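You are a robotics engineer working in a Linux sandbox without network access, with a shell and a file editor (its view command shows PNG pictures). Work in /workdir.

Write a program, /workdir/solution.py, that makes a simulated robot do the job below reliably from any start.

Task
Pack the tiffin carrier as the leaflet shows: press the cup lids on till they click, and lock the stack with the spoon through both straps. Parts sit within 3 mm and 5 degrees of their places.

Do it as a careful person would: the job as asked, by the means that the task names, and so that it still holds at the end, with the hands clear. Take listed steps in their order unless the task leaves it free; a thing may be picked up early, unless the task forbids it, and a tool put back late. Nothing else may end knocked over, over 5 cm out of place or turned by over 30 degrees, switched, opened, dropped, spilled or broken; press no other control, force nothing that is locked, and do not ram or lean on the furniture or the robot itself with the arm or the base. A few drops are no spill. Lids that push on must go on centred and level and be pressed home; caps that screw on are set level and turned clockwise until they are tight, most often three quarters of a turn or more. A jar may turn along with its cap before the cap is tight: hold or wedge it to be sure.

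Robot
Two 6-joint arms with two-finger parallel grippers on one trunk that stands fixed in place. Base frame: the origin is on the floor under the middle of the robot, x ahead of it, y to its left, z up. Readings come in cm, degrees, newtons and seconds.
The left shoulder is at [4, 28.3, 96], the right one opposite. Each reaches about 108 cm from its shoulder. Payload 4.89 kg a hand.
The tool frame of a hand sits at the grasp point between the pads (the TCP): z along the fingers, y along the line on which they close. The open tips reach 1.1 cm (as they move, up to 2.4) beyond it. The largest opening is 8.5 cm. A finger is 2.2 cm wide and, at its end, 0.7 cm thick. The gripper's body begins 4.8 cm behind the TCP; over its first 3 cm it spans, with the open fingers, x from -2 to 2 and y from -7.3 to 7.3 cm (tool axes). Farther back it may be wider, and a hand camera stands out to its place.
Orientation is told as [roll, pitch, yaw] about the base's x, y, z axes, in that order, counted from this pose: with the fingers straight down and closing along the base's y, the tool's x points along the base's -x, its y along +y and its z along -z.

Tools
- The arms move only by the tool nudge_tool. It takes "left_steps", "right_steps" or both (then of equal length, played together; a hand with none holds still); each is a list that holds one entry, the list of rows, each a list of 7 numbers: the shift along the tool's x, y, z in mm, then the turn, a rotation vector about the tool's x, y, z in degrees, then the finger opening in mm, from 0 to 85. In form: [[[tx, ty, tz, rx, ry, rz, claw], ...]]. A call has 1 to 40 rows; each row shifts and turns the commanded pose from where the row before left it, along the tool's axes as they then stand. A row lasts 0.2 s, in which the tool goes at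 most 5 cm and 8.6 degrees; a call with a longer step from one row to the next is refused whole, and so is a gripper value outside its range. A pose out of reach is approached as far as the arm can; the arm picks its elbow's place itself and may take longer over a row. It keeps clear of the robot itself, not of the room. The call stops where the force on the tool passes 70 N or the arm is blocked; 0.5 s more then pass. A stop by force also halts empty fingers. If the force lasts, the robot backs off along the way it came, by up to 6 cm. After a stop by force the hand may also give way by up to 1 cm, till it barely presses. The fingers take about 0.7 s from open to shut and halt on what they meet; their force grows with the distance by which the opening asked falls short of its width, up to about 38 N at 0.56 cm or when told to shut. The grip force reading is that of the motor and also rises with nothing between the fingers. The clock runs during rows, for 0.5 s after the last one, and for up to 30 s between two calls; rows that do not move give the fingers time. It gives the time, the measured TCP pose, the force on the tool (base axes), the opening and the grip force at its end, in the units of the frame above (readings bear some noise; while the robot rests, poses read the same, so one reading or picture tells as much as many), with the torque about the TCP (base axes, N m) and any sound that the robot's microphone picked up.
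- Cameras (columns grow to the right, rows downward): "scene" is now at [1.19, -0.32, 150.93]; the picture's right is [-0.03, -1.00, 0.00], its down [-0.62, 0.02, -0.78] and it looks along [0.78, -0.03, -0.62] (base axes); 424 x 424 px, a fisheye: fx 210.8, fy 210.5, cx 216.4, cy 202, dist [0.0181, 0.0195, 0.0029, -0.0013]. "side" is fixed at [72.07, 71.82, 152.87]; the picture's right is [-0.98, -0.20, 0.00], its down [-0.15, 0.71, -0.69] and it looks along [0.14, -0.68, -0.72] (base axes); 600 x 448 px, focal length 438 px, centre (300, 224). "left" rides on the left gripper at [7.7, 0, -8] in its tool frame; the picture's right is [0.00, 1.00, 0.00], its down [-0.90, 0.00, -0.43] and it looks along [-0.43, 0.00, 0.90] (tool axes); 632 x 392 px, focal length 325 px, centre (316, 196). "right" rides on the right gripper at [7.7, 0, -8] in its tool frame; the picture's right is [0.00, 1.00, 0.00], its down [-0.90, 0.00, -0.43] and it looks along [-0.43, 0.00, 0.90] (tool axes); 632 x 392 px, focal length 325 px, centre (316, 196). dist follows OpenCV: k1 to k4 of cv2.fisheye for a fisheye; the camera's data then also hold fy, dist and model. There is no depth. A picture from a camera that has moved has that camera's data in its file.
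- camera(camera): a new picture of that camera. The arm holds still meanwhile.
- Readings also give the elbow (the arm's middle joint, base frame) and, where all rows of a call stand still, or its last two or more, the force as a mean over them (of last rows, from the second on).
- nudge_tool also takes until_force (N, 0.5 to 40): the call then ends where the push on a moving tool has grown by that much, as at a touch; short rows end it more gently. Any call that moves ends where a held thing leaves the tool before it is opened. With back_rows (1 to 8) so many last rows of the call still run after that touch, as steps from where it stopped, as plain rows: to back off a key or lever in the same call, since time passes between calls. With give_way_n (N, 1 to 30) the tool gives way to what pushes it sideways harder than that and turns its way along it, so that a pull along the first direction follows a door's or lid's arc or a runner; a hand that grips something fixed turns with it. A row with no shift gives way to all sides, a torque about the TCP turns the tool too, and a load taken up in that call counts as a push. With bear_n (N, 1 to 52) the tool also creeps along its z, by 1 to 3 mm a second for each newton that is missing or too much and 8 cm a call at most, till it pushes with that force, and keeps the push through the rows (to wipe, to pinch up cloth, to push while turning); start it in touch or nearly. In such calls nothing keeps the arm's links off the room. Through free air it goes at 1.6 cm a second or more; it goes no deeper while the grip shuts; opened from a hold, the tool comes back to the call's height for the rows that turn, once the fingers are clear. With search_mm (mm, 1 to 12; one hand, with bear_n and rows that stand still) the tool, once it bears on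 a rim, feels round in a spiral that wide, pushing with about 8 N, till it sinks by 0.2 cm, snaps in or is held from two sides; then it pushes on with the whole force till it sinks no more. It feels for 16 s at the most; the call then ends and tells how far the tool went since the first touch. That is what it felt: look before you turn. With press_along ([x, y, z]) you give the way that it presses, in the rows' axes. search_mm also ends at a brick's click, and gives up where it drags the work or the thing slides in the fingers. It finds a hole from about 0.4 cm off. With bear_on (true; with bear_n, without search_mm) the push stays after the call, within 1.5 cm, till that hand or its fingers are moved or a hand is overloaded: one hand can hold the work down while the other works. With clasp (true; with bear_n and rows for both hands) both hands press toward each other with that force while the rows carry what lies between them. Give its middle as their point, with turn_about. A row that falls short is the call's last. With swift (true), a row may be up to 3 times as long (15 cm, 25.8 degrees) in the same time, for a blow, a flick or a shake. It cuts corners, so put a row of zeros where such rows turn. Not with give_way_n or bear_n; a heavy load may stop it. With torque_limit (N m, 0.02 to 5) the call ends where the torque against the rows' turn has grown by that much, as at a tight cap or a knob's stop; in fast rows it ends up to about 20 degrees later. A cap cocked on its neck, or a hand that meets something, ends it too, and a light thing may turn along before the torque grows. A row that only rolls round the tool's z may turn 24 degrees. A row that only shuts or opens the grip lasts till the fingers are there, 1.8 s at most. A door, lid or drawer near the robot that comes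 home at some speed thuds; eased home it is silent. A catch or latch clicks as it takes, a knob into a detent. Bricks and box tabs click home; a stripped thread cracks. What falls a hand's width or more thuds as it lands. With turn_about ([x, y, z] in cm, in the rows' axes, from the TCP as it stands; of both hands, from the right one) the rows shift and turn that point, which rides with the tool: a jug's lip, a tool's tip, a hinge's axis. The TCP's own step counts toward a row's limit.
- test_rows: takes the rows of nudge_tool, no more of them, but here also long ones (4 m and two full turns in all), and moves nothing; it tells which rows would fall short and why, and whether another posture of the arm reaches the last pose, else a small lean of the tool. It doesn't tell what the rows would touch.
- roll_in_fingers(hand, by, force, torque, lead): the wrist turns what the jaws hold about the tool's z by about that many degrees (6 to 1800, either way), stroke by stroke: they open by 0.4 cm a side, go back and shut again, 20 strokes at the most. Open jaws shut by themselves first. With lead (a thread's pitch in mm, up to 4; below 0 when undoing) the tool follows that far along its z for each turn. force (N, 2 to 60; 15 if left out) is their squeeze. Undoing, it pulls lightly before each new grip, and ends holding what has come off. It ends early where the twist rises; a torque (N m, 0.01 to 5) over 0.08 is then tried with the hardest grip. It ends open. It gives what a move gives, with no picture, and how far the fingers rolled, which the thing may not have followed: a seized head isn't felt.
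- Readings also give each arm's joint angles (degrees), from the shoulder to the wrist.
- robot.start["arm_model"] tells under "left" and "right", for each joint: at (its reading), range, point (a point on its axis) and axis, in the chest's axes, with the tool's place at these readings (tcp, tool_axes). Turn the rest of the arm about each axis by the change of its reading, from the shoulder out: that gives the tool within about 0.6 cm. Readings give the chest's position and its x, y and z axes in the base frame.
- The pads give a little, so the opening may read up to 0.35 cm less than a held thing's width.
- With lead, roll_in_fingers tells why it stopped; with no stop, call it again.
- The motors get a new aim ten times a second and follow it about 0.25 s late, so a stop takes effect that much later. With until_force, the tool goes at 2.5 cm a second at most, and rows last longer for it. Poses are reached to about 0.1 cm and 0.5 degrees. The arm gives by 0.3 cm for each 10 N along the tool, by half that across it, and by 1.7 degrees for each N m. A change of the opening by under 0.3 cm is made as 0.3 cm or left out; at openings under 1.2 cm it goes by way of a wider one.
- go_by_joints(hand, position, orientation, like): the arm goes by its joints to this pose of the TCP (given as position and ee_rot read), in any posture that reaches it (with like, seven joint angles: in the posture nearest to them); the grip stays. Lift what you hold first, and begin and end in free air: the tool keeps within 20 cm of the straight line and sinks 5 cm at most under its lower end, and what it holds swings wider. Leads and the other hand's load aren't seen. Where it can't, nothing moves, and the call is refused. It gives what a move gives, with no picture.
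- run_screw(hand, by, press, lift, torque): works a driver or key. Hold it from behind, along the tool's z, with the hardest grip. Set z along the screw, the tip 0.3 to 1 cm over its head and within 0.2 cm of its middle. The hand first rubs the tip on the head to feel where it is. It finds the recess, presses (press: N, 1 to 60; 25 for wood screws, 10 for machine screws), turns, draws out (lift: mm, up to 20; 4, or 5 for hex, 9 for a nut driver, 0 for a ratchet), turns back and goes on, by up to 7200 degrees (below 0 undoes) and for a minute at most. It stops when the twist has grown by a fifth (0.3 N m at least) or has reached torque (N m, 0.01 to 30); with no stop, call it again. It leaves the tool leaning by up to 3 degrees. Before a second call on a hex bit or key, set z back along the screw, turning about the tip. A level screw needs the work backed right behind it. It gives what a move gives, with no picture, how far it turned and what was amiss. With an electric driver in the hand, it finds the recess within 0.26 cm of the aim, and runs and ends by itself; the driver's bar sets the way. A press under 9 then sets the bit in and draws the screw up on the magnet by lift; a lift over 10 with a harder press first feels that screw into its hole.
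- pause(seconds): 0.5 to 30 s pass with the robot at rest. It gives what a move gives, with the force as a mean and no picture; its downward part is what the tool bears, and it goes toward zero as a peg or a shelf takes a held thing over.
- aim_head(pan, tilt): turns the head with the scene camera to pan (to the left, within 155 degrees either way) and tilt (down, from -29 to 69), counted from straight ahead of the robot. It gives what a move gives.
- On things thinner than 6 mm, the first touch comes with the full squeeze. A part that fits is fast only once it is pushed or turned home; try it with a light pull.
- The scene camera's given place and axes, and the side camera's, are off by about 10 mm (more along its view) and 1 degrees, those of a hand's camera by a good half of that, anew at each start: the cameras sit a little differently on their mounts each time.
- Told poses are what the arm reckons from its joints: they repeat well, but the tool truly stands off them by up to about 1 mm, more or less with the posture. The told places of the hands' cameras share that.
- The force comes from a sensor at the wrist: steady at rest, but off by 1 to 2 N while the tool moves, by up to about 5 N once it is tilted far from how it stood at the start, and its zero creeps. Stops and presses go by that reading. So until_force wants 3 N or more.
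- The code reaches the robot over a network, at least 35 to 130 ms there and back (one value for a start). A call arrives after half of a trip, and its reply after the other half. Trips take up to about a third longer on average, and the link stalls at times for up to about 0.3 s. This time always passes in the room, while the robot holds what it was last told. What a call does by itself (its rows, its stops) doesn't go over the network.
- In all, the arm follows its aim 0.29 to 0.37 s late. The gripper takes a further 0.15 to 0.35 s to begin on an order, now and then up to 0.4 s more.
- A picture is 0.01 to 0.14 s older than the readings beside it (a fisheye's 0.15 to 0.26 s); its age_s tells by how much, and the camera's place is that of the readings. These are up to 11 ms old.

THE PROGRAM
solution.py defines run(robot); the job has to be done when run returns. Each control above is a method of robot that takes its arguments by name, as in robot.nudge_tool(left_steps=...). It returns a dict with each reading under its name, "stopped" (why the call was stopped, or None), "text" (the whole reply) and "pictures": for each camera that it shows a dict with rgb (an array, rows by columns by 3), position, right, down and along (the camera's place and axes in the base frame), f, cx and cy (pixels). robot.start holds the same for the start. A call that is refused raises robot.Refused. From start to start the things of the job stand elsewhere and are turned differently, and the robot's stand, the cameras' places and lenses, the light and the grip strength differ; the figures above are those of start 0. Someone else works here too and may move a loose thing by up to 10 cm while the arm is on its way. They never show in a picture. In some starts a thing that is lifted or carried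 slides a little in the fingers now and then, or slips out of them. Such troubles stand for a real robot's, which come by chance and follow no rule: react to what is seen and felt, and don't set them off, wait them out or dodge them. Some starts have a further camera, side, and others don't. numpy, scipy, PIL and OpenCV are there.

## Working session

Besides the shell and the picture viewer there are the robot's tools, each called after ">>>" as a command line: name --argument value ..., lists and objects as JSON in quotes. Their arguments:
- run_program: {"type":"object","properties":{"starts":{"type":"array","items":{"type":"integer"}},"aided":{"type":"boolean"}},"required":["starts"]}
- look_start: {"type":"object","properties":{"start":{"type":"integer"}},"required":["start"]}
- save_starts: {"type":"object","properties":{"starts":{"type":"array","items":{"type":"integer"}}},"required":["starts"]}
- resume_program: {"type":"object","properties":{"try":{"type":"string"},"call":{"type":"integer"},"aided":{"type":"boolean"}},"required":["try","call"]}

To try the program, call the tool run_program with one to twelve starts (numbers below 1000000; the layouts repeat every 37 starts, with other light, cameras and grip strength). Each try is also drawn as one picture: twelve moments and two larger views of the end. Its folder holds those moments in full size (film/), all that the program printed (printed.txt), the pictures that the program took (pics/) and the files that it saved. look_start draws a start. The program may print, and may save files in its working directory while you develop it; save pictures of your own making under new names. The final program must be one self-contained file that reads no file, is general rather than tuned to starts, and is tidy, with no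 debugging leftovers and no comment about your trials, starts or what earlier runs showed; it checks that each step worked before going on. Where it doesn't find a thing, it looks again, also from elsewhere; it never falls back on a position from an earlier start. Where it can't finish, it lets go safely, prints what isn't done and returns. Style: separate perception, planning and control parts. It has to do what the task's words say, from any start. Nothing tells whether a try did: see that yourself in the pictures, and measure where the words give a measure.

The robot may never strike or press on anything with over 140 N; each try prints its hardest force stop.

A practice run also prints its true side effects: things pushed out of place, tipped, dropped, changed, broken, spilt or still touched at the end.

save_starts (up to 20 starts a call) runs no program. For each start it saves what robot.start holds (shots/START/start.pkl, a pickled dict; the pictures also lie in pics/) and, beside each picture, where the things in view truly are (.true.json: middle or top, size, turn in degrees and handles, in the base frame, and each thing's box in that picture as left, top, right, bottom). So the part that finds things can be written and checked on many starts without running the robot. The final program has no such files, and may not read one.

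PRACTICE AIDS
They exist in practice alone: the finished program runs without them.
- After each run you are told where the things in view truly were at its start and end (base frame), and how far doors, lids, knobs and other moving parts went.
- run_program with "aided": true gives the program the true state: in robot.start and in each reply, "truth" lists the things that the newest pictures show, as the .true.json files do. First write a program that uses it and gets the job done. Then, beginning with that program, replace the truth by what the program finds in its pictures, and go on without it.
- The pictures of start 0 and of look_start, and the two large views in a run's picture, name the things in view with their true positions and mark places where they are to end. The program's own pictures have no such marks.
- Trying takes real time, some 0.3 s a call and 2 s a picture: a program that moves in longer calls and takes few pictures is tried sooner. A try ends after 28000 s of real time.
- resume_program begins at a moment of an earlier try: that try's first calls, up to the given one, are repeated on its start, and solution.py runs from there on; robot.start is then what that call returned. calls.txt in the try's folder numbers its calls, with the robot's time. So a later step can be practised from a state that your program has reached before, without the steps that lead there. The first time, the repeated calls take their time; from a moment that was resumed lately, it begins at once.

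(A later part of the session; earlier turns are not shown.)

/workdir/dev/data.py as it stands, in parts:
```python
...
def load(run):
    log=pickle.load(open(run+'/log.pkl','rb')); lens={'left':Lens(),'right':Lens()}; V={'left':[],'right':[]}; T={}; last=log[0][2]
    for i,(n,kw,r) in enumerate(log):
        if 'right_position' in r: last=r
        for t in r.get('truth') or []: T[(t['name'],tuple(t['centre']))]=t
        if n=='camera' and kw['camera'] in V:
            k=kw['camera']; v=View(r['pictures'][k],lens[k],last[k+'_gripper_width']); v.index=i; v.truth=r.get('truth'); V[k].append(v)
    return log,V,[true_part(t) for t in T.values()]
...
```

```bash
cd /workdir && cat src/p4*.py
```

```text
# ======================================================================================
# Planning
# ======================================================================================

@dataclass(eq=False)
class Step:
    """A step of the leaflet. The seat is in the frame's axes, whose x runs through both straps."""
    name: str
    shape: Shape
    seat: np.ndarray
    colour: int = 0  # of a cup: its rank among the three, from green over yellow to red
    cup: "Step" = None  # of a lid: the cup that it closes


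def around(radius, angle, height):
    return pose(radius * heading(angle) + height * UP)


FOOTING = Step("frame", FRAME, pose())
CUPS = [Step(f"{name} relish", CUP, around(3.1, angle, 0.95), colour)
        for name, angle, colour in (("green", 90, 0), ("red", 210, 2), ("yellow", 330, 1))]
LIDS = [Step(f"lid of the {cup.name}", LID, cup.seat @ LID_SEAT, cup=cup) for cup in CUPS]
DUMPLINGS = [Step(f"dumpling {n + 1}", DUMPLING, around(3.3, 30 + 120 * n, 6.45)) for n in range(3)]
LOCK = Step("spoon", SPOON, pose([2.27, 0, 16.85]))
TIERS = [[FOOTING],
         [Step("first deep tin", DEEP_TIN, pose(0.45 * UP))],
         [*CUPS, *LIDS],
         [Step("second deep tin", DEEP_TIN, pose(5.95 * UP))],
         [Step("divider", DIVIDER, pose(6.45 * UP)), *DUMPLINGS],
         [Step("flatbread tin", BREAD_TIN, pose(11.45 * UP))],
         [Step("cover", COVER, pose(14.55 * UP))],
         [Step("handle", HANDLE, pose(16.55 * UP))],
         [LOCK]]
STEPS = [step for tier in TIERS for step in tier]
SMALL_PARTS = [*[CUP, LID, DUMPLING] * 3, DIVIDER, HANDLE, SPOON]
TINS = [DEEP_TIN, DEEP_TIN, BREAD_TIN, COVER]


@dataclass
class Grip:
    """How a kind of part is held."""
    tips: tuple  # where the fingertips go, in the part's frame
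    width: float  # of what lies between the pads
    opening: float  # of the fingers on their way to the part
    release: float  # and on their way from it
    leans: tuple  # of the hand, about the line on which the fingers close
    sways: tuple = (0,)  # of the hand, out of that line
    yaws: tuple = (0,)
    spins: tuple = tuple(range(0, 360, 10))  # turns about the part's axis that give as good a hold
    squeeze: float = 0.0  # the opening that is asked for to hold it

    def styles(self):
        """The tool's poses in the part's frame, before any spin."""
        for yaw, sway, lean in itertools.product(self.yaws, self.sways, self.leans):
            tips = np.add(self.tips, 0.6 * abs(np.sin(np.radians(lean))) * UP)
            axes = turned(X, sway) @ turned(Y, lean) @ pose(axes=FINGERS_DOWN)
            yield level_pose(tips, yaw) @ axes @ pose(-fingertip(self.width) * UP)


def either_way(*angles):
    return tuple(sorted({sign * angle for angle in angles for sign in (1, -1)}))


def wall_grip(height):
    return Grip((5.93, 0, height), 0.4, 2.6, 1.6, either_way(0, 12), yaws=(90, 270))


GRIPS = {
    FRAME: Grip((6.4, 0, 16), 0.3, 3.0, 2.5, either_way(0, 15, 30), yaws=(90, 270), spins=(0, 180)),
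    DEEP_TIN: wall_grip(3.5), BREAD_TIN: wall_grip(2.1), COVER: wall_grip(1.0),
    CUP: Grip((0, 0, 1.75), 4.7, 6.4, 5.2, either_way(0, 12, 16, 28)),
    LID: Grip((0, 0, 1.05), 1.4, 3.4, 2.1, either_way(0, 8, 14, 28, 40)),
    CLOSED_CUP: Grip((0, 0, 3.6), 1.4, 2.4, 2.1, either_way(0, 8, 14)),
    DIVIDER: Grip((0, 0, 2.25), 1.25, 3.2, 2.0, either_way(0, 10, 20)),
    DUMPLING: Grip((0, 0, 1.2), 3.8, 5.8, 4.4, either_way(0, 3, 12, 16, 30), squeeze=3.72),
    HANDLE: Grip((0, 0, 3.7), 1.6, 3.6, 3.0, (0,), sways=either_way(0, 12, 24), spins=(0, 180)),
    SPOON: Grip((4.1, 0, -0.55), 1.0, 2.0, 2.0, (-22,), sways=either_way(0, 5, 10, 15, 20), yaws=(180,),
                spins=(0,)),
}

# For close fits: the height from which the part is felt down, the height above which it has
# come to rest on a rim, and the offsets in the frame's axes that are then tried.
CROSS = [(0, 0), (0, 0.15), (0, -0.15), (0.15, 0), (-0.15, 0)]
FITS = {**dict.fromkeys(TINS, (0.9, 0.3, CROSS)), LID: (0.9, 0.45, CROSS),
        HANDLE: (2.5, 0.5, [(x, y) for y in (0, 0.25, -0.25) for x in (0, 0.1, -0.1, 0.2, -0.2)])}

NEAR = 3.5  # the last stretch to a part or to its seat runs along the part's axis
BEFORE_PLATE, THREADED = 16.4, 2.6  # how far short of its seat the spoon is before and after threading
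TIGHT, AMPLE, TRANSIT = 0.03, 1.2, 2.5  # clearances: the least, enough for work, enough for speed


class Scene:
    """Where everything is."""

    def __init__(self, boards):
        self.boards = boards
        self.loose = []
        self.stack = None  # the frame, with the tins that are in it
        self.packed = {}  # the parts that lie open in the stack, by their step
        self.done = []  # the steps whose parts are covered or fixed for good
        self.frame_missing = True  # then the hands stay higher than it is

    @property
    def table(self):
        """A pose on the table top, midway between the boards, with y from the right one to the left."""
        right, left = (board.place for board in self.boards)
        return level_pose((right + left) / 2, bearing(left - right) - 90)

    def parts(self, without=None):
        everything = [*self.loose, *filter(None, [self.stack]), *self.packed.values()]
        return [part for part in everything if part is not without]

    def shape_for(self, step):
        return CLOSED_CUP if any(other.cup is step for other in self.done) else step.shape

    def waiting(self):
        """The steps whose parts aren't in the stack."""
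        return [step for step in STEPS if step not in self.done and step not in self.packed]

    def missing(self):
        """The shapes of the parts that should be lying about but haven't been found."""
        shapes = [self.shape_for(step) for step in self.waiting()]
        for part in self.loose:
            shapes.remove(part.shape)
        return shapes

    def candidates(self, step):
        """The parts that will do for a step, the most convenient first."""
        if step in self.packed:
            return [self.packed[step]]
        parts = [part for part in self.loose if part.shape is self.shape_for(step)]
        if self.shape_for(step) is CUP:
            rank = sum(other.shape is CUP and other.colour < step.colour for other in self.waiting())
            return [sorted(parts, key=lambda cup: cup.redness)[min(rank, len(parts) - 1)]]
        return sorted(parts, key=lambda part: (not self.in_stack(part.place), tilt_of(part.pose) > 8,
                                               apply(inverse(self.table), part.place)[0]))

    def seat_of(self, step):
        if step.cup:
            return aligned(self.packed[step.cup].pose, UP) @ LID_SEAT
        return self.stack.pose @ step.seat

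    def finish(self, tier):
        """From now on the tier's tin or handle counts as a part of the stack; the rest gets covered."""
        for step in self.packed:
            if step.shape.radius > 6:
                self.stack.shape = joined("stack", self.stack.shape, step.shape, step.seat)
        self.done += [step for step in tier if step not in self.done]
        self.packed = {}

    def remove(self, part):
        self.loose = [other for other in self.loose if other is not part]
        self.packed = {step: other for step, other in self.packed.items() if other is not part}

    def move_stack(self, new_pose):
        change = new_pose @ inverse(self.stack.pose)
        for part in (self.stack, *self.packed.values()):
            part.pose = change @ part.pose

    def in_stack(self, point):
        return self.stack is not None and norm((point - self.stack.place)[:2]) < 7

    def ground(self, points):
        """The height of the table or of a board under each point."""
        heights = np.full(len(points), TABLE_HEIGHT)
        for board in self.boards:
            local = apply(inverse(board.pose), points)
            heights += BOARD_THICKNESS * (abs(local[:, :2]) < board.shape.surface[:, :2].max(0)).all(1)
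        return heights

    def leaflet(self):
        """Points on a wall in front of the leaflet, which leans back from behind the boards."""
        sheet = grid([0.0], steps(-30, 30, 1.5), steps(0, 33, 1.5)).reshape(-1, 3)
        return apply(self.table @ pose(BOARD_SIZE / 2 * X) @ turned(Y, 28), sheet)


class Space:
    """The room that one hand has, with what it holds, among the things of the scene."""

    def __init__(self, scene, side, without=None):
        self.scene, self.side = scene, side
        surfaces = [part.surface for part in (*scene.boards, *scene.parts(without))]
        self.points = np.vstack([*surfaces, scene.leaflet()])
        self.floor = TABLE_HEIGHT + FRAME.height * scene.frame_missing

    def clearance(self, tool, width, held=None):
        low, high = hand_boxes(round(width, 1))
        local = apply(inverse(tool), self.points)
        local[:, 1] = abs(local[:, 1])
        near = local[((local > low.min(0) - TRANSIT) & (local < high.max(0) + TRANSIT)).all(1)]
        gaps = [signed_length(np.maximum(low[:, None] - near, near - high[:, None])).min(initial=TRANSIT)]
        balls = posture(self.side, tool).wrist
        tall = self.points[self.points[:, 2] > balls[:, 2].min() - WRIST_RADIUS - TRANSIT]
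        gaps.append(norm(tall - balls[:, None]).min(initial=np.inf) - WRIST_RADIUS)
        outermost = apply(tool, hand_corners(round(width, 1)))
        if held:
            carried = tool @ held.pose
            local = apply(inverse(carried), self.points)
            near = local[norm(local - held.shape.height / 2 * UP) < held.shape.size + TRANSIT]
            gaps += [solid.distance(near).min(initial=TRANSIT) for solid in held.shape.solids]
            outermost = np.vstack([outermost, apply(carried, held.shape.surface[::3])])
        return min(*gaps, (outermost[:, 2] - np.maximum(self.scene.ground(outermost), self.floor)).min())

    def least_clearance(self, corners, width, held=None, spacing=1.5, give_up=-np.inf):
        """The clearance along a path, or minus infinity if the arm can't follow it."""
        least = np.inf
        for tool in reversed(path_through(self.side, corners, spacing, 4 * spacing)):
            if not posture(self.side, tool).possible:
                return -np.inf
            least = min(least, self.clearance(tool, width, held))
            if least < give_up:
                break
        return least

    def merit(self, way, width):
        """How good a way to or from a part is: clear of things, and away from the arm's limits."""
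        arm = posture(self.side, way[0])
        clearance = self.least_clearance(way, width, give_up=TIGHT)
        if clearance < TIGHT:
            return -np.inf
        return min(clearance, AMPLE) - 0.1 * (arm.roll / 180) ** 2 - 0.02 * max(0, arm.reach - 75)


def path_through(side, corners, stride, turn):
    """Tool poses along straight legs. The hand turns about the vertical, the way its wrist allows."""
    poses = [corners[0]]
    for A, B in zip(corners, corners[1:]):
        a, b = posture(side, A), posture(side, B)
        *_, z, w = Rotation.from_matrix(B[:3, :3] @ A[:3, :3].T).as_quat()
        expected = (b.swing - a.swing) - (b.roll - a.roll)
        twist = expected + wrapped(2 * np.degrees(np.arctan2(z, w)) - expected)
        untwisted = pose(place_of(B), rotation(-twist * UP) @ B[:3, :3])
        tilting = norm(step_of(inverse(A) @ untwisted)[3:])
        longest = max(norm(place_of(B) - place_of(A)) / stride, np.hypot(twist, tilting) / turn, 1e-3)
        for share in steps(0, 1, 1 / longest)[1:]:
            T = between(A, untwisted, share)
            poses.append(pose(place_of(T), rotation(share * twist * UP) @ T[:3, :3]))
    return poses


def within_reach(side, tool):
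    inward = unit((ARM_BASE[side] - place_of(tool)) * [1, 1, 0])
    for pull in range(30):
        if posture(side, shifted(tool, pull * inward)).reach < LONGEST_REACH - 0.3:
            break
    return shifted(tool, pull * inward)


def plan_route(space, start, goal, width, held):
    """Corners of a path that goes up, across at the lowest clear height, and down; or None."""
    ends = [place_of(start)[2], place_of(goal)[2]]
    needed = [min(space.clearance(tool, width, held), AMPLE) - 0.3 for tool in (start, goal)]
    for height in np.arange(min(ends), TABLE_HEIGHT + 50, 2.5):
        tops = [within_reach(space.side, shifted(tool, (height - z) * UP)) if height > z + 0.5 else tool
                for tool, z in zip((start, goal), ends)]
        legs = (tops, TRANSIT - 0.3), ([start, tops[0]], needed[0]), ([tops[1], goal], needed[1])
        if all(space.least_clearance(leg, width, held, 2.0, least) >= least for leg, least in legs):
            return [tops[0], tops[1], goal]
    return None


def plan_view(space, target, distance, roll):
    """A tool pose from which the camera sees the target, from this distance or a little more."""
    outward = bearing(target - ARM_BASE[space.side])
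    hand = pose(axes=FINGERS_DOWN)
    hand = turned(UP, posture(space.side, shifted(hand, target)).swing - roll) @ hand
    for farther, swing in itertools.product(range(0, 16, 2), range(0, 60, 3)):
        centred = shifted(hand, -apply(hand @ MOUNT, (distance + farther) * UP))
        tool = pose(target) @ turned(heading(outward - 90), swing) @ centred
        arm = posture(space.side, tool)
        if arm.possible and arm.reach < LONGEST_REACH - 0.5 and space.clearance(tool, WIDE_OPEN) >= TRANSIT:
            return tool
    return None


def way_to(scene, shape, target, grasp):
    """Tool poses for a part at the target pose: in free air, near, and at the part."""
    inside = scene.in_stack(place_of(target))
    if inside and shape is SPOON:
        return [target @ pose(short * X) @ grasp for short in (BEFORE_PLATE + 2.5, BEFORE_PLATE, THREADED)]
    rise = max(TABLE_HEIGHT + FRAME.height + 1.5 - place_of(target)[2], NEAR + 1) if inside else 9
    near = target @ pose(NEAR * UP) @ grasp
    if inside and shape.radius > 3:
        outer = shifted(near, (rise - NEAR) * UP)
    else:
        outer = near @ pose((NEAR - rise) / abs(grasp[2, 2]) * UP)
    return [outer, near, target @ grasp]


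@dataclass
class Transfer:
    side: str
    grasp: np.ndarray  # the tool in the part's frame
    turn: float  # of the part on its seat, by which it doesn't look any different
    merit: float


def turns_of(shape):
    return range(0, 360, shape.period or 10)


def plan_transfer(scene, sides, part, target, grip=None):
    """The best way for one of the arms to take the part and to put it at the target; or None."""
    grip, plans = grip or GRIPS[part.shape], []
    for side in sorted(sides, key=lambda side: norm(part.place - ARM_BASE[side])):
        space = Space(scene, side, without=part)
        for style in grip.styles():
            def merits(where, width):
                ways = {spin: way_to(scene, part.shape, where, turned(UP, spin) @ style) for spin in grip.spins}
                return {spin: space.merit(way, width) for spin, way in ways.items()}

            puts = merits(target, grip.release)
            if max(puts.values()) > -np.inf:
                slant = 0.01 * (180 - tilt_of(style))
                for (spin, take), turn in itertools.product(merits(part.pose, grip.opening).items(),
                                                            turns_of(part.shape)):
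                    put = puts.get((spin + turn) % 360, -np.inf)
                    merit = min(take, put) + 0.2 * (take + put) - slant
                    plans.append(Transfer(side, turned(UP, spin) @ style, turn, merit))
        if any(plan.merit > 0 for plan in plans):
            break
    return max((plan for plan in plans if plan.merit > -np.inf), key=lambda plan: plan.merit, default=None)


def plan_turn(scene, side, held, target):
    """The best turn on its seat for a part that is already held; or None."""
    space, grasp = Space(scene, side, without=held), inverse(held.pose)
    merits = {turn: space.merit(way_to(scene, held.shape, target @ turned(UP, turn), grasp),
                                GRIPS[held.shape].release) for turn in turns_of(held.shape)}
    return max((turn for turn in merits if merits[turn] > -np.inf), key=merits.get, default=None)


def free_spots(scene, part, wished):
    """Level poses for the part on even ground, with room round them and near the wished pose."""
    others = np.vstack([other.surface[::3, :2] for other in scene.parts(without=part)])
    rim = (part.shape.radius + 1) * heading(np.arange(0, 360, 30))
    ranked = []
    for spot in apply(scene.table, grid(steps(-9, 9, 1), steps(-44, 44, 1), [0]).reshape(-1, 3)):
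        ground = scene.ground(spot + rim)
        room = norm(others - spot[:2]).min(initial=np.inf) - part.shape.radius
        if np.ptp(ground) == 0 and room > 1:
            spot[2] = ground[0]
            ranked.append((min(room, 5) - 0.3 * norm((spot - place_of(wished))[:2]), spot))
    ranked.sort(key=lambda entry: -entry[0])
    return [level_pose(spot, yaw_of(wished)) for _, spot in ranked[:60:5]]


def misfit(part, seat):
    """How far a part is off its seat, as a share of what is allowed."""
    error = inverse(seat) @ part.pose
    yaw = abs(wrapped(yaw_of(error), part.shape.period)) if part.shape.period else 0
    raised = abs(place_of(error)[2]) + part.shape.radius * np.sin(np.radians(min(tilt_of(error), 90)))
    return max(norm(place_of(error)[:2]) / 0.3, raised / 0.5, tilt_of(error) / 5, yaw / 5)
```

```bash
cd /workdir && cat src/p5*.py
```

```text
# ======================================================================================
# Control
# ======================================================================================

class Setback(Exception):
    """Something went wrong that a fresh look and another try may put right."""


class Arm:
    """One arm with its hand and camera. Poses are in the frame in which its pictures are told."""

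    def __init__(self, robot, side):
        self.robot, self.side, self.lens = robot, side, Lens()
        self.claw = WIDE_OPEN  # the opening asked for
        self.held = None  # the part between the fingers, with its pose in the tool frame
        self.least_width = 0.0  # below which the fingers have lost it
        self.way_out = []  # poses that lead back into free air
        self.bias = np.zeros(3)  # of the tool's reading against the camera's
        self.heard = ""
        self.read(robot.start)

    def read(self, reply):
        def own(name):
            return reply[f"{self.side}_{name}"]

        axes = Rotation.from_euler("xyz", own("ee_rot"), degrees=True).as_matrix() @ FINGERS_DOWN
        self.pose, self.width = pose(own("position") - self.bias, axes), own("gripper_width")
        self.force = np.array(reply.get(f"{self.side}_mean force", own("wrist_force")))
        self.heard += str(reply.get("heard", ""))

    @property
    def place(self):
        return place_of(self.pose)

    def look(self):
        view = View(self.robot.camera(camera=self.side)["pictures"][self.side], self.lens, self.width)
        self.bias += self.place - place_of(view.tool)
        self.pose = view.tool
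        return view

    def send(self, rows, **options):
        """Run rows of six numbers at the present opening. Tells whether they were cut short."""
        rows = [[*map(float, row * [10, 10, 10, 1, 1, 1]), 10.0 * self.claw] for row in rows]
        for first in range(0, len(rows), 40):
            reply = self.robot.nudge_tool(**{f"{self.side}_steps": [rows[first:first + 40]]}, **options)
            self.read(reply)
            if self.held and ("left the tool" in (reply["stopped"] or "") or self.width < self.least_width):
                name, self.held = self.held.shape.name, None
                raise Setback(f"the {name} slipped out of the fingers")
            if reply["stopped"]:
                return True
        return False

    def rows_through(self, corners, stride, turn=8.3):
        """Rows from where the tool is, with a halt at each corner."""
        rows = []
        for leg in zip([self.pose, *corners], corners):
            poses = path_through(self.side, leg, stride, turn)
            rows += [step_of(inverse(a) @ b) for a, b in zip(poses, poses[1:])] + [np.zeros(6)]
        return rows + [np.zeros(6)]

    def move(self, corners):
        """Go briskly through free air."""
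        stopped = self.send(self.rows_through(corners, 3.0 if self.held else 4.5))
        if stopped or norm(self.place - place_of(corners[-1])) > 1:
            raise Setback("the arm was held up on its way")

    def feel(self, corners, force, stride):
        """Go slowly, up to a touch with this force. Tells whether there was one."""
        return self.send(self.rows_through(corners, stride, 4 * stride + 1), until_force=force)

    def creep(self, corners, force=6.0):
        """Go slowly where there is little room and nothing should be touched."""
        if self.feel(corners, force, 0.5):
            raise Setback("the hand touched something")

    def wait(self, rows=3):
        self.send([np.zeros(6)] * rows)

    def set_claw(self, opening):
        if opening != self.claw:
            self.claw = opening
            self.wait(1)

    def take_hold(self, part, grip, grasp):
        """Close the fingers, gently if the part is soft, and check that it is between them."""
        opening = self.claw
        if grip.squeeze:
            for margin in (0.68, 0.34):
                self.set_claw(grip.squeeze + margin)
        self.set_claw(grip.squeeze)
        self.wait(2)
        if abs(self.width - grip.width) > 0.2:
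            self.set_claw(opening)
            raise Setback(f"the fingers didn't close on the {part.shape.name}")
        self.held, self.least_width = replace(part, pose=inverse(grasp)), self.width - 0.2

    def let_go(self):
        """Gives the part that was held, at the pose where it was let go."""
        part, self.held = replace(self.held, pose=self.pose @ self.held.pose), None
        self.set_claw(GRIPS[part.shape].release)
        self.wait(2)
        return part

    def lower(self, goal, careful=0.9):
        """Feel the held part down from this height on; tells how far above the goal it came to rest."""
        soft = self.held.shape is DUMPLING
        height = self.place[2] - place_of(goal)[2]
        above = [shifted(goal, z * UP) for z in (height, min(height, careful))]
        if not self.feel(above, 5.0, 0.4):
            self.feel([shifted(goal, (-0.1 if soft else -0.5) * UP)], 3.0 if soft else 4.0, 0.08)
        return self.place[2] - place_of(goal)[2]

    def press_till_snap(self):
        """Push straight down, harder each time. Tells whether a snap was heard."""
        for force in (22.0, 28.0, 34.0):
            self.feel([shifted(self.pose, -1.9 * UP)], force, 0.05)
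            if "snap" in self.heard:
                return True
        return False

    def withdraw(self):
        """Back out into free air the way the hand came."""
        while self.way_out:
            self.creep(self.way_out[:1], force=9.0)
            self.way_out.pop(0)
```

```bash
cd /workdir && cat src/p6*.py; cat dev/trace.py
```

```text
# ======================================================================================
# The job
# ======================================================================================

class Unfinished(Exception):
    """The job can't go on."""


PARKED = {"left": pose([42, 40, 108], FINGERS_DOWN), "right": pose([42, -40, 108], FINGERS_DOWN)}
ATTEMPTS = 6
CLOSE_ENOUGH = 0.65  # share of the allowed error above which a part is put right
IN_HAND = np.array([0.4, 0.1, 0.4, 2.0, 5.0, 3.0])  # leeway of a held part, in the tool's axes


class Job:
    def __init__(self, robot):
        self.robot = robot
        self.arms = {side: Arm(robot, side) for side in ARM_BASE}
        self.ready = []  # the sides whose cameras are calibrated
        self.busy = None  # the arm that moved last
        self.scene = None
        self.doubtful = []  # spots that need another look
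        self.stack_touched = False  # since it was last measured

    # ---- moving about

    def travel(self, arm, goal, opening=None):
        """Take the hand through free air, with the other one out of its way."""
        for other in self.arms.values():
            if other is not arm and norm(other.place - place_of(PARKED[other.side])) > 2:
                self.route(other, PARKED[other.side], WIDE_OPEN)
        self.route(arm, goal, opening)

    def route(self, arm, goal, opening):
        self.busy = arm
        arm.withdraw()
        corners = plan_route(Space(self.scene, arm.side), arm.pose, goal, max(arm.width, opening or 0), arm.held)
        if corners is None:
            raise Setback("there is no clear way")
        if opening is not None:
            arm.claw = opening
        arm.move(corners)

    def nearest_arm(self, point):
        return self.arms[min(self.ready, key=lambda side: norm(point - ARM_BASE[side]))]

    def look_round(self, arm, target, distance, rolls):
        """Views of the target from several sides."""
        if posture(arm.side, arm.pose).roll * (rolls[-1] - rolls[0]) > 0:
            rolls = rolls[::-1]
        views = []
        for roll in rolls:
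            tool = plan_view(Space(self.scene, arm.side), target, distance, roll)
            if tool is not None:
                self.travel(arm, tool, WIDE_OPEN)
                views.append(arm.look())
        if len(views) < 2:
            raise Setback("the camera can't get there")
        return views

    # ---- finding the parts

    def locate_boards(self):
        pictures = [picture for name, picture in self.robot.start["pictures"].items() if name != "side"]
        for pan in (0, 40, -40, None):
            boards = find_boards(pictures)
            if min(board.score for board in boards) > 0.1:
                return boards
            if pan is not None:
                self.robot.aim_head(pan=pan, tilt=42)
                pictures.append(self.robot.camera(camera="scene")["pictures"]["scene"])
        raise Unfinished("the boards with the parts can't be seen")

    def survey(self):
        """Look over both boards and the gap between them, and calibrate the cameras on the way."""
        self.scene = scene = Scene(self.locate_boards())
        gap_views = []
        for board, shapes, half_size in zip(scene.boards, (SMALL_PARTS, TINS), (32, 36)):
            arm = self.arms[min(ARM_BASE, key=lambda side: norm(board.place - ARM_BASE[side]))]
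            views = self.look_round(arm, board.middle, half_size + 6, range(-150, 151, 60))
            way = np.sign(posture(arm.side, arm.pose).roll)
            views += self.look_round(arm, place_of(scene.table), half_size + 6, (80 * way, -20 * way))
            gap_views += views[-2:]
            if arm.side not in self.ready:
                calibrate_by_pads(views)
                plain = [shape for shape in shapes if shape in (CUP, HANDLE, *TINS)]
                calibrate(views, find_parts(plain, views, board.pose, half_size, tolerance=1.5))
            found = find_parts(shapes, views, board.pose, half_size, scene.loose)
            if arm.side not in self.ready:
                calibrate(views, [part for part in found if part.shape is not DUMPLING], 0.2)
                self.ready.append(arm.side)
            scene.loose += found
            for part in found:
                self.follow(part, views, leeway(part.shape), 0.2)
            seen = refined(board.shape, board.pose, views, found)
            board.pose = level_pose([*seen.place[:2], TABLE_HEIGHT], yaw_of(seen.pose))
        scene.loose += find_parts([FRAME], gap_views, scene.table, 26, scene.loose)

    def look_over(self, spot, turn):
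        """Check the parts round a spot on the table, and look there for those that are missing."""
        scene = self.scene
        centre = level_pose([*spot[:2], TABLE_HEIGHT], yaw_of(scene.table))
        views = self.look_round(self.nearest_arm(spot), place_of(centre), 34, np.arange(-140, 141, 70) + turn)
        for part in [part for part in scene.loose if norm((part.place - spot)[:2]) < 14]:
            if not self.follow(part, views, leeway(part.shape)):
                scene.remove(part)
        if scene.missing():
            scene.loose += find_parts(scene.missing(), views, centre, 22, scene.parts())

    def search(self):
        """Look at the doubtful spots, and then all over the table while a part is missing."""
        scene = self.scene
        while self.doubtful:
            self.look_over(self.doubtful.pop(), 0)
        everywhere = [apply(scene.table, [x, y, 0]) for y in (-22, 0, 22, -42, 42) for x in (-7, 7)]
        for number, spot in enumerate(everywhere):
            if scene.missing():
                self.look_over(spot, number)
        if scene.missing():
            raise Unfinished(f"the {scene.missing()[0].name} can't be found")
        scene.frame_missing = False

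    def follow(self, part, views, freedom, slack=0.5):
        """Refine a part's pose from the views; tells whether they bear it out."""
        seen = fit(part, views, freedom, self.scene.parts(without=part), slack)
        believed = seen.score > 0.7 * part.shape.least_score
        if believed:
            part.pose, part.score = seen.pose, seen.score
        return believed

    def follow_stack(self, views, yaw):
        stack = self.scene.stack
        seen = fit(stack, views, [1.0, 1.0, 0.3, 0.01, 0.01, yaw], self.scene.parts(without=stack))
        if seen.score < 0.25:
            raise Setback("the carrier isn't where it was")
        stack.score = seen.score
        self.scene.move_stack(level_pose([*seen.place[:2], TABLE_HEIGHT], yaw_of(seen.pose)))

    def follow_held(self, arm, view):
        """Measure how the part lies in the fingers."""
        held = arm.held
        pivot = inverse(held.pose) @ pose((fingertip(arm.width) - 0.5) * UP)
        view.held = fit(replace(held, pose=view.tool @ held.pose), [view], IN_HAND, slack=0.3, pivot=pivot)
        held.pose = inverse(view.tool) @ view.held.pose

    def inspect(self):
        """Measure the stack and what lies open in it."""
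        scene = self.scene
        top = max((part.middle[2] for part in scene.packed.values()), default=scene.stack.middle[2])
        views = self.look_round(self.busy, np.append(scene.stack.place[:2], top), 26, (-115, 0, 115))
        self.follow_stack(views, yaw=10.0)
        for part in list(scene.packed.values()):
            if not self.follow(part, views, leeway(part.shape)):
                scene.remove(part)
        self.stack_touched = False

    def take_stock(self):
        """Free the hands and make sure where everything is."""
        self.free_hands()
        if self.stack_touched:
            self.inspect()
        self.search()

    # ---- handling

    def pick(self, part, plan):
        """Take the part, with two looks at it on the way."""
        arm, grip, scene = self.arms[plan.side], GRIPS[part.shape], self.scene
        inside, views = scene.in_stack(part.place), []
        freedom = leeway(part.shape, height=0.1, tilt=0.7)
        self.stack_touched |= inside
        for stop in (0, 1, 2):
            way = way_to(scene, part.shape, part.pose, plan.grasp)
            if stop == 0:
                self.travel(arm, way[0], grip.release + 0.3 if inside else grip.opening)
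            else:
                arm.way_out = way[stop - 1::-1]
                arm.creep([way[stop]])
            if stop < 2:
                views.append(arm.look())
                if not self.follow(part, views, freedom):
                    scene.remove(part)
                    raise Setback(f"the {part.shape.name} isn't where it was")
        arm.take_hold(part, grip, plan.grasp)
        scene.remove(part)
        if not inside:
            arm.way_out = arm.way_out[:1]
        arm.withdraw()
        return arm

    def bring(self, arm, target):
        """Carry the held part to just before target(), a pose that is measured anew on the way."""
        def way():
            return way_to(self.scene, arm.held.shape, target(), inverse(arm.held.pose))

        inside, views = self.scene.in_stack(place_of(target())), []
        self.stack_touched |= inside
        self.travel(arm, way()[0 if inside else 1])
        for _ in range(2 if inside else 1):
            if views:
                arm.way_out = way()[:1]
                arm.creep(way()[:2])
            views.append(arm.look())
            self.follow_held(arm, views[-1])
            if inside:
                self.follow_stack(views, yaw=0.1)
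        arm.way_out = way()[1::-1]
        return way()[2]

    def seat(self, arm, goal):
        """Set the held part on its seat; where it comes to rest too high, try a little to the side."""
        careful, too_high, tries = FITS.get(arm.held.shape, (0.9, 0.45, [(0, 0)]))
        for x, y in tries:
            if arm.lower(shifted(goal, self.scene.stack.pose[:3, :2] @ [x, y]), careful) < too_high:
                return
            arm.creep([shifted(arm.pose, 0.35 * UP)])
        raise Setback(f"the {arm.held.shape.name} won't go down")

    def set_down(self, arm, spots):
        """Put the held part at the first of these poses that the hand can get to."""
        for spot in spots:
            turn = plan_turn(self.scene, arm.side, arm.held, spot)
            if turn is not None:
                arm.lower(self.bring(arm, lambda: spot @ turned(UP, turn)))
                self.scene.loose.append(arm.let_go())
                arm.withdraw()
                return
        raise Unfinished(f"there is no free place for the {arm.held.shape.name}")

    def free_hands(self):
        for arm in self.arms.values():
            arm.withdraw()
            if arm.held:
                self.set_down(arm, free_spots(self.scene, arm.held, arm.pose @ arm.held.pose))

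    def shift(self, part, wished):
        """Stand a part level on a free spot near the wished pose."""
        spots = free_spots(self.scene, part, wished)
        for number, spot in enumerate(spots):
            plan = plan_transfer(self.scene, self.ready, part, spot)
            if plan:
                return self.set_down(self.pick(part, plan), spots[number:])
        raise Unfinished(f"the hands can't get at the {part.shape.name}")

    def fetch(self, step):
        """Bring a part for the step to just before its seat. Gives the arm and the tool's goal."""
        scene = self.scene
        for part in scene.candidates(step):
            plan = plan_transfer(scene, self.ready, part, scene.seat_of(step))
            if plan:
                arm = self.pick(part, plan)
                return arm, self.bring(arm, lambda: scene.seat_of(step) @ turned(UP, plan.turn))
        part = scene.candidates(step)[0]
        self.shift(part, part.pose)
        raise Setback(f"the {part.shape.name} had to be put where it can be gripped")

    # ---- the steps

    def set_up_frame(self, step):
        """Stand the frame at the front of the gap, with its straps to the left and to the right."""
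        scene = self.scene
        wished = scene.table @ level_pose(-9 * X, -90)
        self.shift(scene.candidates(step)[0], wished)
        scene.stack = Part(FRAME, level_pose([*scene.loose.pop().place[:2], TABLE_HEIGHT], yaw_of(wished)))
        scene.done.append(step)
        self.stack_touched = True

    def install(self, step):
        arm, goal = self.fetch(step)
        self.seat(arm, goal)
        self.scene.packed[step] = arm.let_go()

    def close_cup(self, step):
        arm, goal = self.fetch(step)
        arm.heard = ""
        self.seat(arm, goal)
        if not arm.press_till_snap():
            raise Setback("the lid didn't click")
        self.scene.done.append(step)
        self.scene.packed[step.cup].shape = CLOSED_CUP
        arm.let_go()

    def lock(self, step):
        raise Unfinished("no spoon yet")

    def is_done(self, step, tries):
        """A part that has been put right several times may use up its whole tolerance."""
        if step not in self.scene.packed:
            return step in self.scene.done
        return misfit(self.scene.packed[step], self.scene.seat_of(step)) < CLOSE_ENOUGH + 0.15 * max(tries - 1, 0)

    def complete(self, tier):
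        """Work at a group of steps till the pictures show that all of them are done."""
        methods = {FRAME: self.set_up_frame, LID: self.close_cup, SPOON: self.lock}
        tries = dict.fromkeys(tier, 0)
        for _ in range(ATTEMPTS + 2 * len(tier)):
            try:
                self.take_stock()
                step = next((step for step in tier if not self.is_done(step, tries[step])), None)
                if step is None:
                    return self.scene.finish(tier)
                tries[step] += 1
                methods.get(step.shape, self.install)(step)
            except Setback as setback:
                print(f"Setback: {setback}.")
                self.doubtful.append(self.busy.place)
        raise Unfinished("too many tries have failed")

    def do(self):
        if self.scene is None:
            self.survey()
        for tier in TIERS:
            if tier[-1] not in self.scene.done:
                self.complete(tier)

    def leave(self):
        """Put down what is held and take both hands clear."""
        for _ in range(ATTEMPTS):
            try:
                self.free_hands()
                for arm in self.arms.values():
                    self.route(arm, PARKED[arm.side], WIDE_OPEN)
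                return
            except (Setback, Unfinished) as setback:
                print(f"Setback: {setback}.")


def run(robot):
    job = Job(robot)
    try:
        job.do()
        print("The carrier is packed and locked.")
    except (Setback, Unfinished, robot.Refused) as trouble:
        done = job.scene.done if job.scene else []
        print(f"Stopped: {trouble}. Not done:", ", ".join(step.name for step in STEPS if step not in done))
    if job.scene:
        job.leave()


# ---- dev only
import time as _t, traceback as _tb, contextlib as _cl, pickle as _pk
np.set_printoptions(precision=2,suppress=True,linewidth=220)
_NAMES={'frame':'tiffin frame','stack':'tiffin frame','spoon':'locking spoon','lid':'relish cup lid','cover':'tiffin cover','divider':'tiffin divider','dumpling':'fried dumpling','deep tin':'deep tiffin tin','flatbread tin':'flatbread tin','cup':'relish cup','closed cup':'relish cup','handle':'tiffin handle'}
_SHAPES={v.name:v for v in list(globals().values()) if isinstance(v,Shape)}
_RESUME=None
class _Rec:
    def __init__(s,robot):
        s._r=robot; s.start=robot.start; s.Refused=robot.Refused; s.log=[('start',{},robot.start)]; s.truth=robot.start.get('truth') or []; s.t0=_t.time(); s.time=0
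    def __getattr__(s,n):
        f=getattr(s._r,n)
        def g(**kw):
            r=f(**kw); s.time=r.get('time_s',s.time)
            if r.get('truth') and n=='camera': s.truth=r['truth']
            q=dict(r); q['pictures']={k:{**p,'rgb':None} for k,p in r.get('pictures',{}).items()}
            s.log.append((n,kw,q))
            if r.get('stopped') and 'by as much as was asked' not in r['stopped'] or r.get('heard'): _say('   REPLY',(r.get('stopped') or '')[:130],r.get('heard',''))
            return r
        return g
def _say(*a): print(f'[{len(_R.log)-1}]',*a,flush=True)
def _true(part,truth=None):
    c=[t for t in (truth or _R.truth) if t['name']==_NAMES.get(part.shape.name)]
    if not c: return None
    t=min(c,key=lambda t:norm(np.array(t['centre'])-part.middle)); c=np.array(t['centre'],float); c[2]-=t['size'][2]/2
    if part.shape is SPOON: c[2]+=.5
    if part.shape is DIVIDER: c=c-1.35*heading(t['yaw']+90)
    return c,t['yaw'],t['tilt']
def _err(part):
    t=_true(part); s=f'{part.shape.name} s{part.score:.2f} tilt {tilt_of(part.pose):.1f}'
    if t is None or norm(part.place-t[0])>4: return s+f' at {part.place}'
    per=part.shape.period or (180 if part.shape.name=='stack' else 0)
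    return s+f'/{t[2]} err {part.place-t[0]}'+(f' yaw {wrapped(yaw_of(part.pose)-t[1],per):.1f}' if per else '')
def _wrap(cls,name,before=None,after=None):
    f=getattr(cls,name,None)
    if f is None: return
    def g(s,*a,**k):
        m=before(s,*a,**k) if before else None
        r=f(s,*a,**k)
        if after: after(s,r,m,*a,**k)
        return r
    setattr(cls,name,g)
def _state(j):
    sc=j.scene; P=lambda p:(p.shape.name,p.pose.tolist(),float(p.score),float(p.redness))
    _S.append((len(_R.log)-1,dict(boards=[b.pose.tolist() for b in sc.boards],loose=[P(p) for p in sc.loose],stack=sc.stack and sc.stack.pose.tolist(),packed={s.name:P(p) for s,p in sc.packed.items()},done=[s.name for s in sc.done],
        arms={k:(a.lens.correction.tolist(),float(a.lens.zoom),a.bias.tolist(),float(a.claw)) for k,a in j.arms.items()},ready=j.ready,busy=j.busy.side),{k:(a.lens.correction,a.lens.zoom) for k,a in j.arms.items()}))
    _pk.dump((_R.log,_S),open('log2.pkl','wb'))
def _restore(j,r,m,robot):
    d=_RESUME
    if not d: return
    ST={s.name:s for s in STEPS}; P=lambda t:Part(_SHAPES[t[0]],np.array(t[1]),t[2],t[3])
    j.scene=sc=Scene([Part(b,np.array(T)) for b,T in zip(BOARDS,d['boards'])]); sc.loose=[P(t) for t in d['loose']]; sc.frame_missing=False
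    sc.done=[ST[n] for n in d['done']]; sc.packed={ST[n]:P(t) for n,t in d['packed'].items()}
    if d['stack']:
        sc.stack=Part(FRAME,np.array(d['stack']))
        for s in sc.done[1:]:
            if s.shape.radius>6: sc.stack.shape=joined('stack',sc.stack.shape,s.shape,s.seat)
    for k,(c,z,b,claw) in d['arms'].items():
        a=j.arms[k]; a.lens.correction,a.lens.zoom,a.bias,a.claw=np.array(c),z,np.array(b),claw; a.read(robot.start)
    j.ready,j.busy=d['ready'],j.arms[d['busy']]
_S=[]
def _insp(j,r,m,*a):
    sc=j.scene; t0=_true(sc.stack)
    for st,p in sc.packed.items():
        e=inverse(sc.stack.pose@st.seat)@p.pose; t=_true(p); tr=''
        if t and t0:
            F=level_pose(t0[0],yaw_of(sc.stack.pose)+wrapped(t0[1]-yaw_of(sc.stack.pose),180)); tr=f'true {apply(inverse(F@st.seat),t[0])} {t[2]}'
        _say(f'  SEAT {st.name} s{p.score:.2f} off {place_of(e)} tilt {tilt_of(e):.1f} yaw {wrapped(yaw_of(e),p.shape.period or .001):.1f} misfit {misfit(p,sc.seat_of(st)):.2f}',tr)
_wrap(Job,'__init__',after=_restore)
_wrap(Job,'survey',after=lambda j,r,m:_say('survey missing',[s.name for s in j.scene.missing()],[round(float(b.score),2) for b in j.scene.boards],'\n   ',{k:(step_of(a.lens.correction),round(float(a.lens.zoom),2)) for k,a in j.arms.items()},'\n   ',' '.join(f'{p.shape.name}:{p.score:.2f}/{tilt_of(p.pose):.0f}' for p in j.scene.loose)))
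_wrap(Job,'pick',before=lambda j,p,plan:_say(f'PICK {p.shape.name} {p.place} {plan.side} slant {180-tilt_of(plan.grasp):.0f} merit {plan.merit:.2f} t={_t.time()-_R.t0:.0f} sim={_R.time:.0f}'))
_wrap(Job,'follow',after=lambda j,r,m,p,v,*a:_say('   follow',len(v),r,_err(p)) if len(v)<3 or not r else None)
_wrap(Job,'follow_stack',after=lambda j,r,m,v,*a,**k:_say('   stack',len(v),_err(j.scene.stack)))
_wrap(Job,'follow_held',before=lambda j,arm,v:arm.held.pose.copy(),after=lambda j,r,m,arm,v:_say('   held',_err(v.held),'moved',step_of(arm.held.pose@inverse(m))))
_wrap(Arm,'lower',after=lambda a,r,m,goal,*k:_say(f'   lowered {r:.2f} miss {a.place-place_of(goal)} F {a.force} w {a.width}'))
_wrap(Job,'inspect',after=_insp)
_wrap(Job,'take_stock',after=lambda j,r,m:(_state(j),_say('  stock')))
_wrap(Job,'look_over',before=lambda j,spot,t:_say('look over',spot,[s.name for s in j.scene.missing()]),after=lambda j,r,m,*a:_say('   now missing',[s.name for s in j.scene.missing()],_err(j.scene.loose[-1]) if j.scene.loose else ''))
_run=run
def run(robot):
    global _R
    _R=_Rec(robot)
    with open('out.txt','w') as f, _cl.redirect_stdout(f):
        try: _run(_R)
        except Exception: print(_tb.format_exc())
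        _say(f'END t={_t.time()-_R.t0:.0f} cpu={_t.process_time():.0f} sim={_R.time:.0f}')
    _pk.dump((_R.log,_S),open('log2.pkl','wb'))
    print(''.join(l for l in open('out.txt') if l.startswith(('Setback','Stopped','The carrier','Traceback')))[-600:])
```

```bash
cd /workdir && ls runs | tail -25 && cat dev/calls.py dev/data2.py dev/show.py && grep -n "REPLY" runs/*/out.txt | cut -c1-220 | grep -v snap | tail -12
```

```text
016_start0
016_start5
016_start6
017_start0
017_start1
017_start22
018_start10
018_start11
018_start12
018_start18
018_start2
018_start21
018_start3
018_start4
018_start5
018_start6
018_start7
018_start8
019_start2
019_start6
020_start6
021_start0
021_start2
021_start6
021_start7
import sys,pickle
log,S=pickle.load(open(f'/workdir/runs/{sys.argv[1]}/log2.pkl','rb'))
for rg in sys.argv[2:]:
    a,b=map(int,rg.split('-'))
    for i in range(a,min(b+1,len(log))):
        n,kw,r=log[i]
        if n=='nudge_tool':
            s='right' if 'right_steps' in kw else 'left'; rows=kw[s+'_steps'][0]
            print(i,s[0],len(rows),'uf',kw.get('until_force'),'claw %.1f'%rows[-1][6],'t',r['time_s'],r[s+'_position'],r[s+'_ee_rot'],'F',r.get(s+'_mean force',r[s+'_wrist_force']),'T',r[s+'_torque'],'w',r[s+'_gripper_width'],'gf',r[s+'_grip_force'],(r['stopped'] or '')[8:70],r.get('heard',''))
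        elif n=='camera': print(i,'camera')
    print()
exec(open('/workdir/dev/data.py').read())
def load2(run):
    """views of a traced run, with the lenses as they were calibrated"""
    log,S=pickle.load(open(run+'/log2.pkl','rb')); lens={k:Lens() for k in ARM_BASE}
    for k in lens: lens[k].correction,lens[k].zoom=S[-1][2][k]
    files=sorted(f for f in glob.glob(run+'/pics/*.png') if not f.split('/')[-1].startswith('000'))
    idx=[i for i,(n,kw,r) in enumerate(log) if n=='camera']; F=dict(zip(idx,files))
    def view(i):
        n,kw,r=log[i]; k=kw['camera']; last=next(q for _,_,q in log[i::-1] if 'right_position' in q)
        p=dict(r['pictures'][k]); p['rgb']=cv2.imread(F[i])[:,:,::-1]; assert k in F[i]
        v=View(p,lens[k],last[k+'_gripper_width']); v.index=i; v.side=k; v.file=F[i]; v.truth=[true_part(t) for t in r.get('truth') or []]; return v
    return log,S,idx,view
SHAPES={v.name:v for v in list(globals().values()) if isinstance(v,Shape)}
ST={s.name:s for s in STEPS}
def scene_at(S,call):
    d=[s[1] for s in S if s[0]<=call][-1]; P=lambda t:Part(SHAPES[t[0]],np.array(t[1]),t[2],t[3])
    sc=Scene([Part(b,np.array(T)) for b,T in zip(BOARDS,d['boards'])]); sc.loose=[P(t) for t in d['loose']]; sc.frame_missing=False
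    sc.done=[ST[n] for n in d['done']]; sc.packed={ST[n]:P(t) for n,t in d['packed'].items()}
    if d['stack']:
        sc.stack=Part(FRAME,np.array(d['stack']))
        for s in sc.done[1:]:
            if s.shape.radius>6: sc.stack.shape=joined('stack',sc.stack.shape,s.shape,s.seat)
    return sc
# show.py RUN i j k ... : hand views with the true parts drawn on them
exec(open('/workdir/dev/data2.py').read())
run='/workdir/runs/'+sys.argv[1]; log,S,idx,view=load2(run)
raw='raw' in sys.argv; ims=[]
for a in sys.argv[2:]:
    if a=='raw': continue
    v=view(min(idx,key=lambda i:abs(i-int(a)))); im=draw(v,[] if raw else v.truth)
    cv2.putText(im,str(v.index),(5,20),0,.6,(0,255,255),2); ims.append(im)
while len(ims)%2: ims.append(0*ims[0])
cv2.imwrite('/workdir/pics/m1.png',np.vstack([np.hstack(ims[i:i+2]) for i in range(0,len(ims),2)]))
runs/021_start2/out.txt:49:[146]    REPLY stopped in row 4 (right hand): the held thing left the tool; the commanded pose is now the measured one 
runs/021_start6/out.txt:147:[321]    REPLY stopped in row 16 (right hand): the held thing left the tool; the commanded pose is now the measured one 
runs/021_start6/out.txt:149:[324]    REPLY  thud
runs/021_start7/out.txt:187:[401]    REPLY stopped in row 1 (right hand): the held thing left the tool; the commanded pose is now the measured one 
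```

```bash
cd /workdir && grep -n "PICK dumpling" runs/021_start[67]/out.txt | cut -c1-140; python3 dev/calls.py 021_start6 309-326 | cut -c1-200;  python3 dev/calls.py 021_start7 396-403 | cut -c1-200
```

```text
runs/021_start6/out.txt:140:[305] PICK dumpling [ 80.08 -34.4   75.6 ] right slant 12 merit 0.43 t=751 sim=854
runs/021_start7/out.txt:172:[367] PICK dumpling [ 66.8  -29.96  75.44] right slant 12 merit 0.37 t=874 sim=1045
runs/021_start7/out.txt:184:[393] PICK dumpling [ 81.01 -34.59  75.51] right slant 12 merit 0.40 t=930 sim=1108
runs/021_start7/out.txt:200:[429] PICK dumpling [ 81.   -34.54  75.53] right slant 12 merit 0.39 t=994 sim=1194
runs/021_start7/out.txt:213:[455] PICK dumpling [ 82.1  -25.16  75.43] right slant 3 merit 0.46 t=1047 sim=1261
runs/021_start7/out.txt:227:[481] PICK dumpling [66.32 -3.38 80.33] right slant 3 merit 0.09 t=1091 sim=1326
309 camera
310 r 9 uf 6.0 claw 58.0 t 867.7 [79.57, -34.11, 79.32] [0.0, -13.0, -38.9] F [-0.22, -0.18, 0.69] T [0.0, -0.04, 0.01] w 5.8 gf 0.1  
311 r 1 uf None claw 44.0 t 869.1 [79.57, -34.11, 79.32] [0.0, -13.0, -38.9] F [-0.3, -0.06, 0.78] T [0.06, -0.02, 0.01] w 4.41 gf 0.1  
312 r 1 uf None claw 40.6 t 870.7 [79.57, -34.12, 79.33] [0.3, -12.6, -39.0] F [-0.11, 0.05, 0.53] T [0.0, 0.0, -0.01] w 4.12 gf 0.0  
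313 r 1 uf None claw 37.2 t 872.2 [79.57, -34.12, 79.34] [0.3, -12.7, -39.0] F [-0.05, 0.01, 0.59] T [-0.03, 0.02, -0.02] w 3.76 gf 1.5  
314 r 2 uf None claw 37.2 t 873.3 [79.57, -34.12, 79.34] [0.3, -12.7, -39.0] F [-0.08, -0.09, 0.74] T [-0.04, -0.01, -0.01] w 3.76 gf 1.1  
315 r 10 uf 9.0 claw 37.2 t 876.0 [79.56, -33.89, 82.76] [-0.1, -13.0, -38.9] F [-0.57, 0.16, -0.15] T [-0.04, -0.09, -0.02] w 3.76 gf 0.5  
316 r 22 uf None claw 37.2 t 881.1 [69.55, -5.36, 97.7] [0.3, -12.0, -59.6] F [-0.04, -0.14, -0.22] T [0.07, 0.02, 0.02] w 3.76 gf 1.1  
317 camera
318 r 25 uf 6.0 claw 37.2 t 886.9 [70.62, -7.07, 87.59] [-0.1, -12.2, -59.9] F [-0.38, -0.43, 0.18] T [0.02, -0.08, 0.03] w 3.76 gf 0.6  
319 camera
320 r 11 uf 5.0 claw 37.2 t 889.9 [70.55, -7.11, 85.05] [0.0, -11.8, -59.4] F [-0.02, -0.21, 0.28] T [0.03, -0.03, 0.03] w 3.76 gf 0.8  
321 r 16 uf 3.0 claw 37.2 t 893.7 [70.64, -7.14, 84.05] [-0.1, -12.2, -59.4] F [-0.12, -0.17, 1.53] T [0.0, -0.02, 0.01] w 3.76 gf 0.4 in row 16 (right hand): the held thing left the tool; the comm 
322 r 10 uf 9.0 claw 37.2 t 896.4 [70.56, -7.16, 87.53] [-0.1, -12.2, -59.4] F [0.0, -0.35, -0.16] T [-0.01, -0.01, -0.02] w 3.76 gf 0.3  
323 r 23 uf 9.0 claw 37.2 t 901.7 [69.49, -5.39, 97.62] [0.1, -11.9, -59.8] F [-0.23, -0.13, -0.23] T [0.02, 0.04, -0.04] w 3.76 gf 1.1  
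324 r 11 uf None claw 85.0 t 905.3 [69.41, -1.2, 97.79] [0.1, 0.0, -94.8] F [0.11, -0.35, -0.49] T [0.06, -0.01, -0.01] w 8.53 gf 0.1  thud
325 camera
326 r 20 uf None claw 85.0 t 910.0 [65.94, -5.82, 97.73] [-0.2, 0.0, 20.0] F [0.17, -0.2, -0.53] T [-0.01, -0.01, 0.01] w 8.53 gf 0.1  

396 r 14 uf 6.0 claw 58.0 t 1121.2 [80.47, -34.59, 82.57] [-0.1, -12.3, -0.2] F [-0.92, 0.07, -0.88] T [0.03, -0.17, 0.03] w 5.88 gf 0.0  
397 camera
398 r 9 uf 6.0 claw 58.0 t 1123.8 [80.39, -34.58, 79.19] [-0.1, -12.3, -0.2] F [-0.8, -0.03, -0.81] T [0.02, -0.15, 0.03] w 5.88 gf 0.0  
399 r 1 uf None claw 44.0 t 1125.3 [80.39, -34.58, 79.19] [-0.1, -12.3, 0.3] F [-0.7, -0.08, -0.81] T [0.07, -0.1, 0.03] w 4.47 gf 0.1  
400 r 1 uf None claw 40.6 t 1126.9 [80.39, -34.58, 79.19] [-0.1, -12.3, 0.3] F [-0.66, -0.1, -0.79] T [0.03, -0.08, 0.03] w 4.08 gf 0.1  
401 r 1 uf None claw 37.2 t 1128.8 [80.38, -34.57, 79.2] [-0.1, -12.3, 0.3] F [-0.67, -0.03, -0.74] T [0.02, -0.11, 0.03] w 3.72 gf 0.1 in row 1 (right hand): the held thing left the tool; the comma 
402 r 2 uf None claw 37.2 t 1129.9 [80.39, -34.57, 79.2] [-0.1, -12.3, 0.3] F [-0.61, 0.18, -0.88] T [0.02, -0.11, 0.03] w 3.72 gf 0.1  
403 r 9 uf 9.0 claw 37.2 t 1132.5 [80.37, -34.56, 82.65] [-0.1, -12.3, 0.3] F [-0.85, 0.04, -1.2] T [0.03, -0.13, 0.02] w 3.72 gf 0.0  
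```

```bash
cd /workdir && ls runs | head -22 | tr '\n' ' '; cat dev/e6.py; grep -il "dumpl" runs/0{0,1}*/printed.txt | head; python3 - <<'E'
import glob,json,collections
c=collections.Counter()
for f in glob.glob('/workdir/shots/*/pics/*scene*.true.json'):
    d=json.load(open(f)); d=d if isinstance(d,list) else d.get('things',d)
    for t in d:
        if 'dumpl' in t['name']: c[(tuple(t['size']),round(t['tilt']/10)*10)]+=1
print(c)
E
```

```text
002_start1 004_start0 005_start6 006_start6 007_start6 008_start0 008_start22 008_start6 008_start7 009_start6 010_start6 011_start6 012_start6 013_start6 014_start6 015_start0 015_start5 015_start6 016_start0 016_start5 016_start6 017_start0 def main(robot):
    R=Arm(robot,'right');L=Arm(robot,'left')
    tr=robot.start['truth']; ds=[t for t in tr if t['name']=='fried dumpling']
    sp=[t for t in tr if t['name']=='locking spoon'][0]['centre']
    claws={92.3:(37,37,37),103.3:(35,35,35),93.2:(33,33,33)}[sp[0]]
    for d,claw in zip(ds,claws):
        OB=np.concatenate([ringp(t['centre'],min(t['size'][:2])/2,t['foot_top_z'][1]) for t in tr if t is not d and t['name'] in('fried dumpling','relish cup','relish cup lid','tiffin divider')])
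        hd=[t for t in tr if t['name']=='tiffin handle'][0]; OB=np.r_[OB,[np.array(hd['centre'])+[x,y,z] for x in(-1.7,1.7) for y in np.arange(-7.4,7.5,.5) for z in(-2.5,0)]]
        cc=np.array(d['centre']); f=lambda y: tips_at(cc-[0,0,.8],oriented(y,-8),3.6)
        G=f(best_yaw(R,f,5.2,OB,range(-60,61,15),(0,2)))
        R.go(shifted(R.cmd,[0,0,104-R.cmd[2,3]]),shifted(G,[0,0,24]),shifted(G,[0,0,3.5]),claw=52); t=where(R,'fried dumpling',cc); G=shifted(G,np.array(t['centre'])-cc); cc=np.array(t['centre'])
        R.go(shifted(G,[0,0,3.5]),G,until_force=5); print('CLAW',claw); [R.grip(claw+3.2*k) for k in(4,3,2,1,0) if claw+3.2*k<48]; R.still(); R.go(shifted(G,[0,0,12])); where(R,'fried dumpling',cc)
        R.go(shifted(G,[-8,0,12]),shifted(G,[0,0,12]),shifted(G,[0,0,3])); where(R,'fried dumpling',cc)
        R.go(G,step=.5,still=1); R.grip(48); R.go(shifted(G,[0,0,4])); where(R,'fried dumpling',cc)
runs/004_start0/printed.txt
Counter({((4.0, 4.0, 3.6), 0): 108, ((4.0, 4.0, 3.6), 140): 2, ((4.0, 4.0, 3.6), 100): 1})
```

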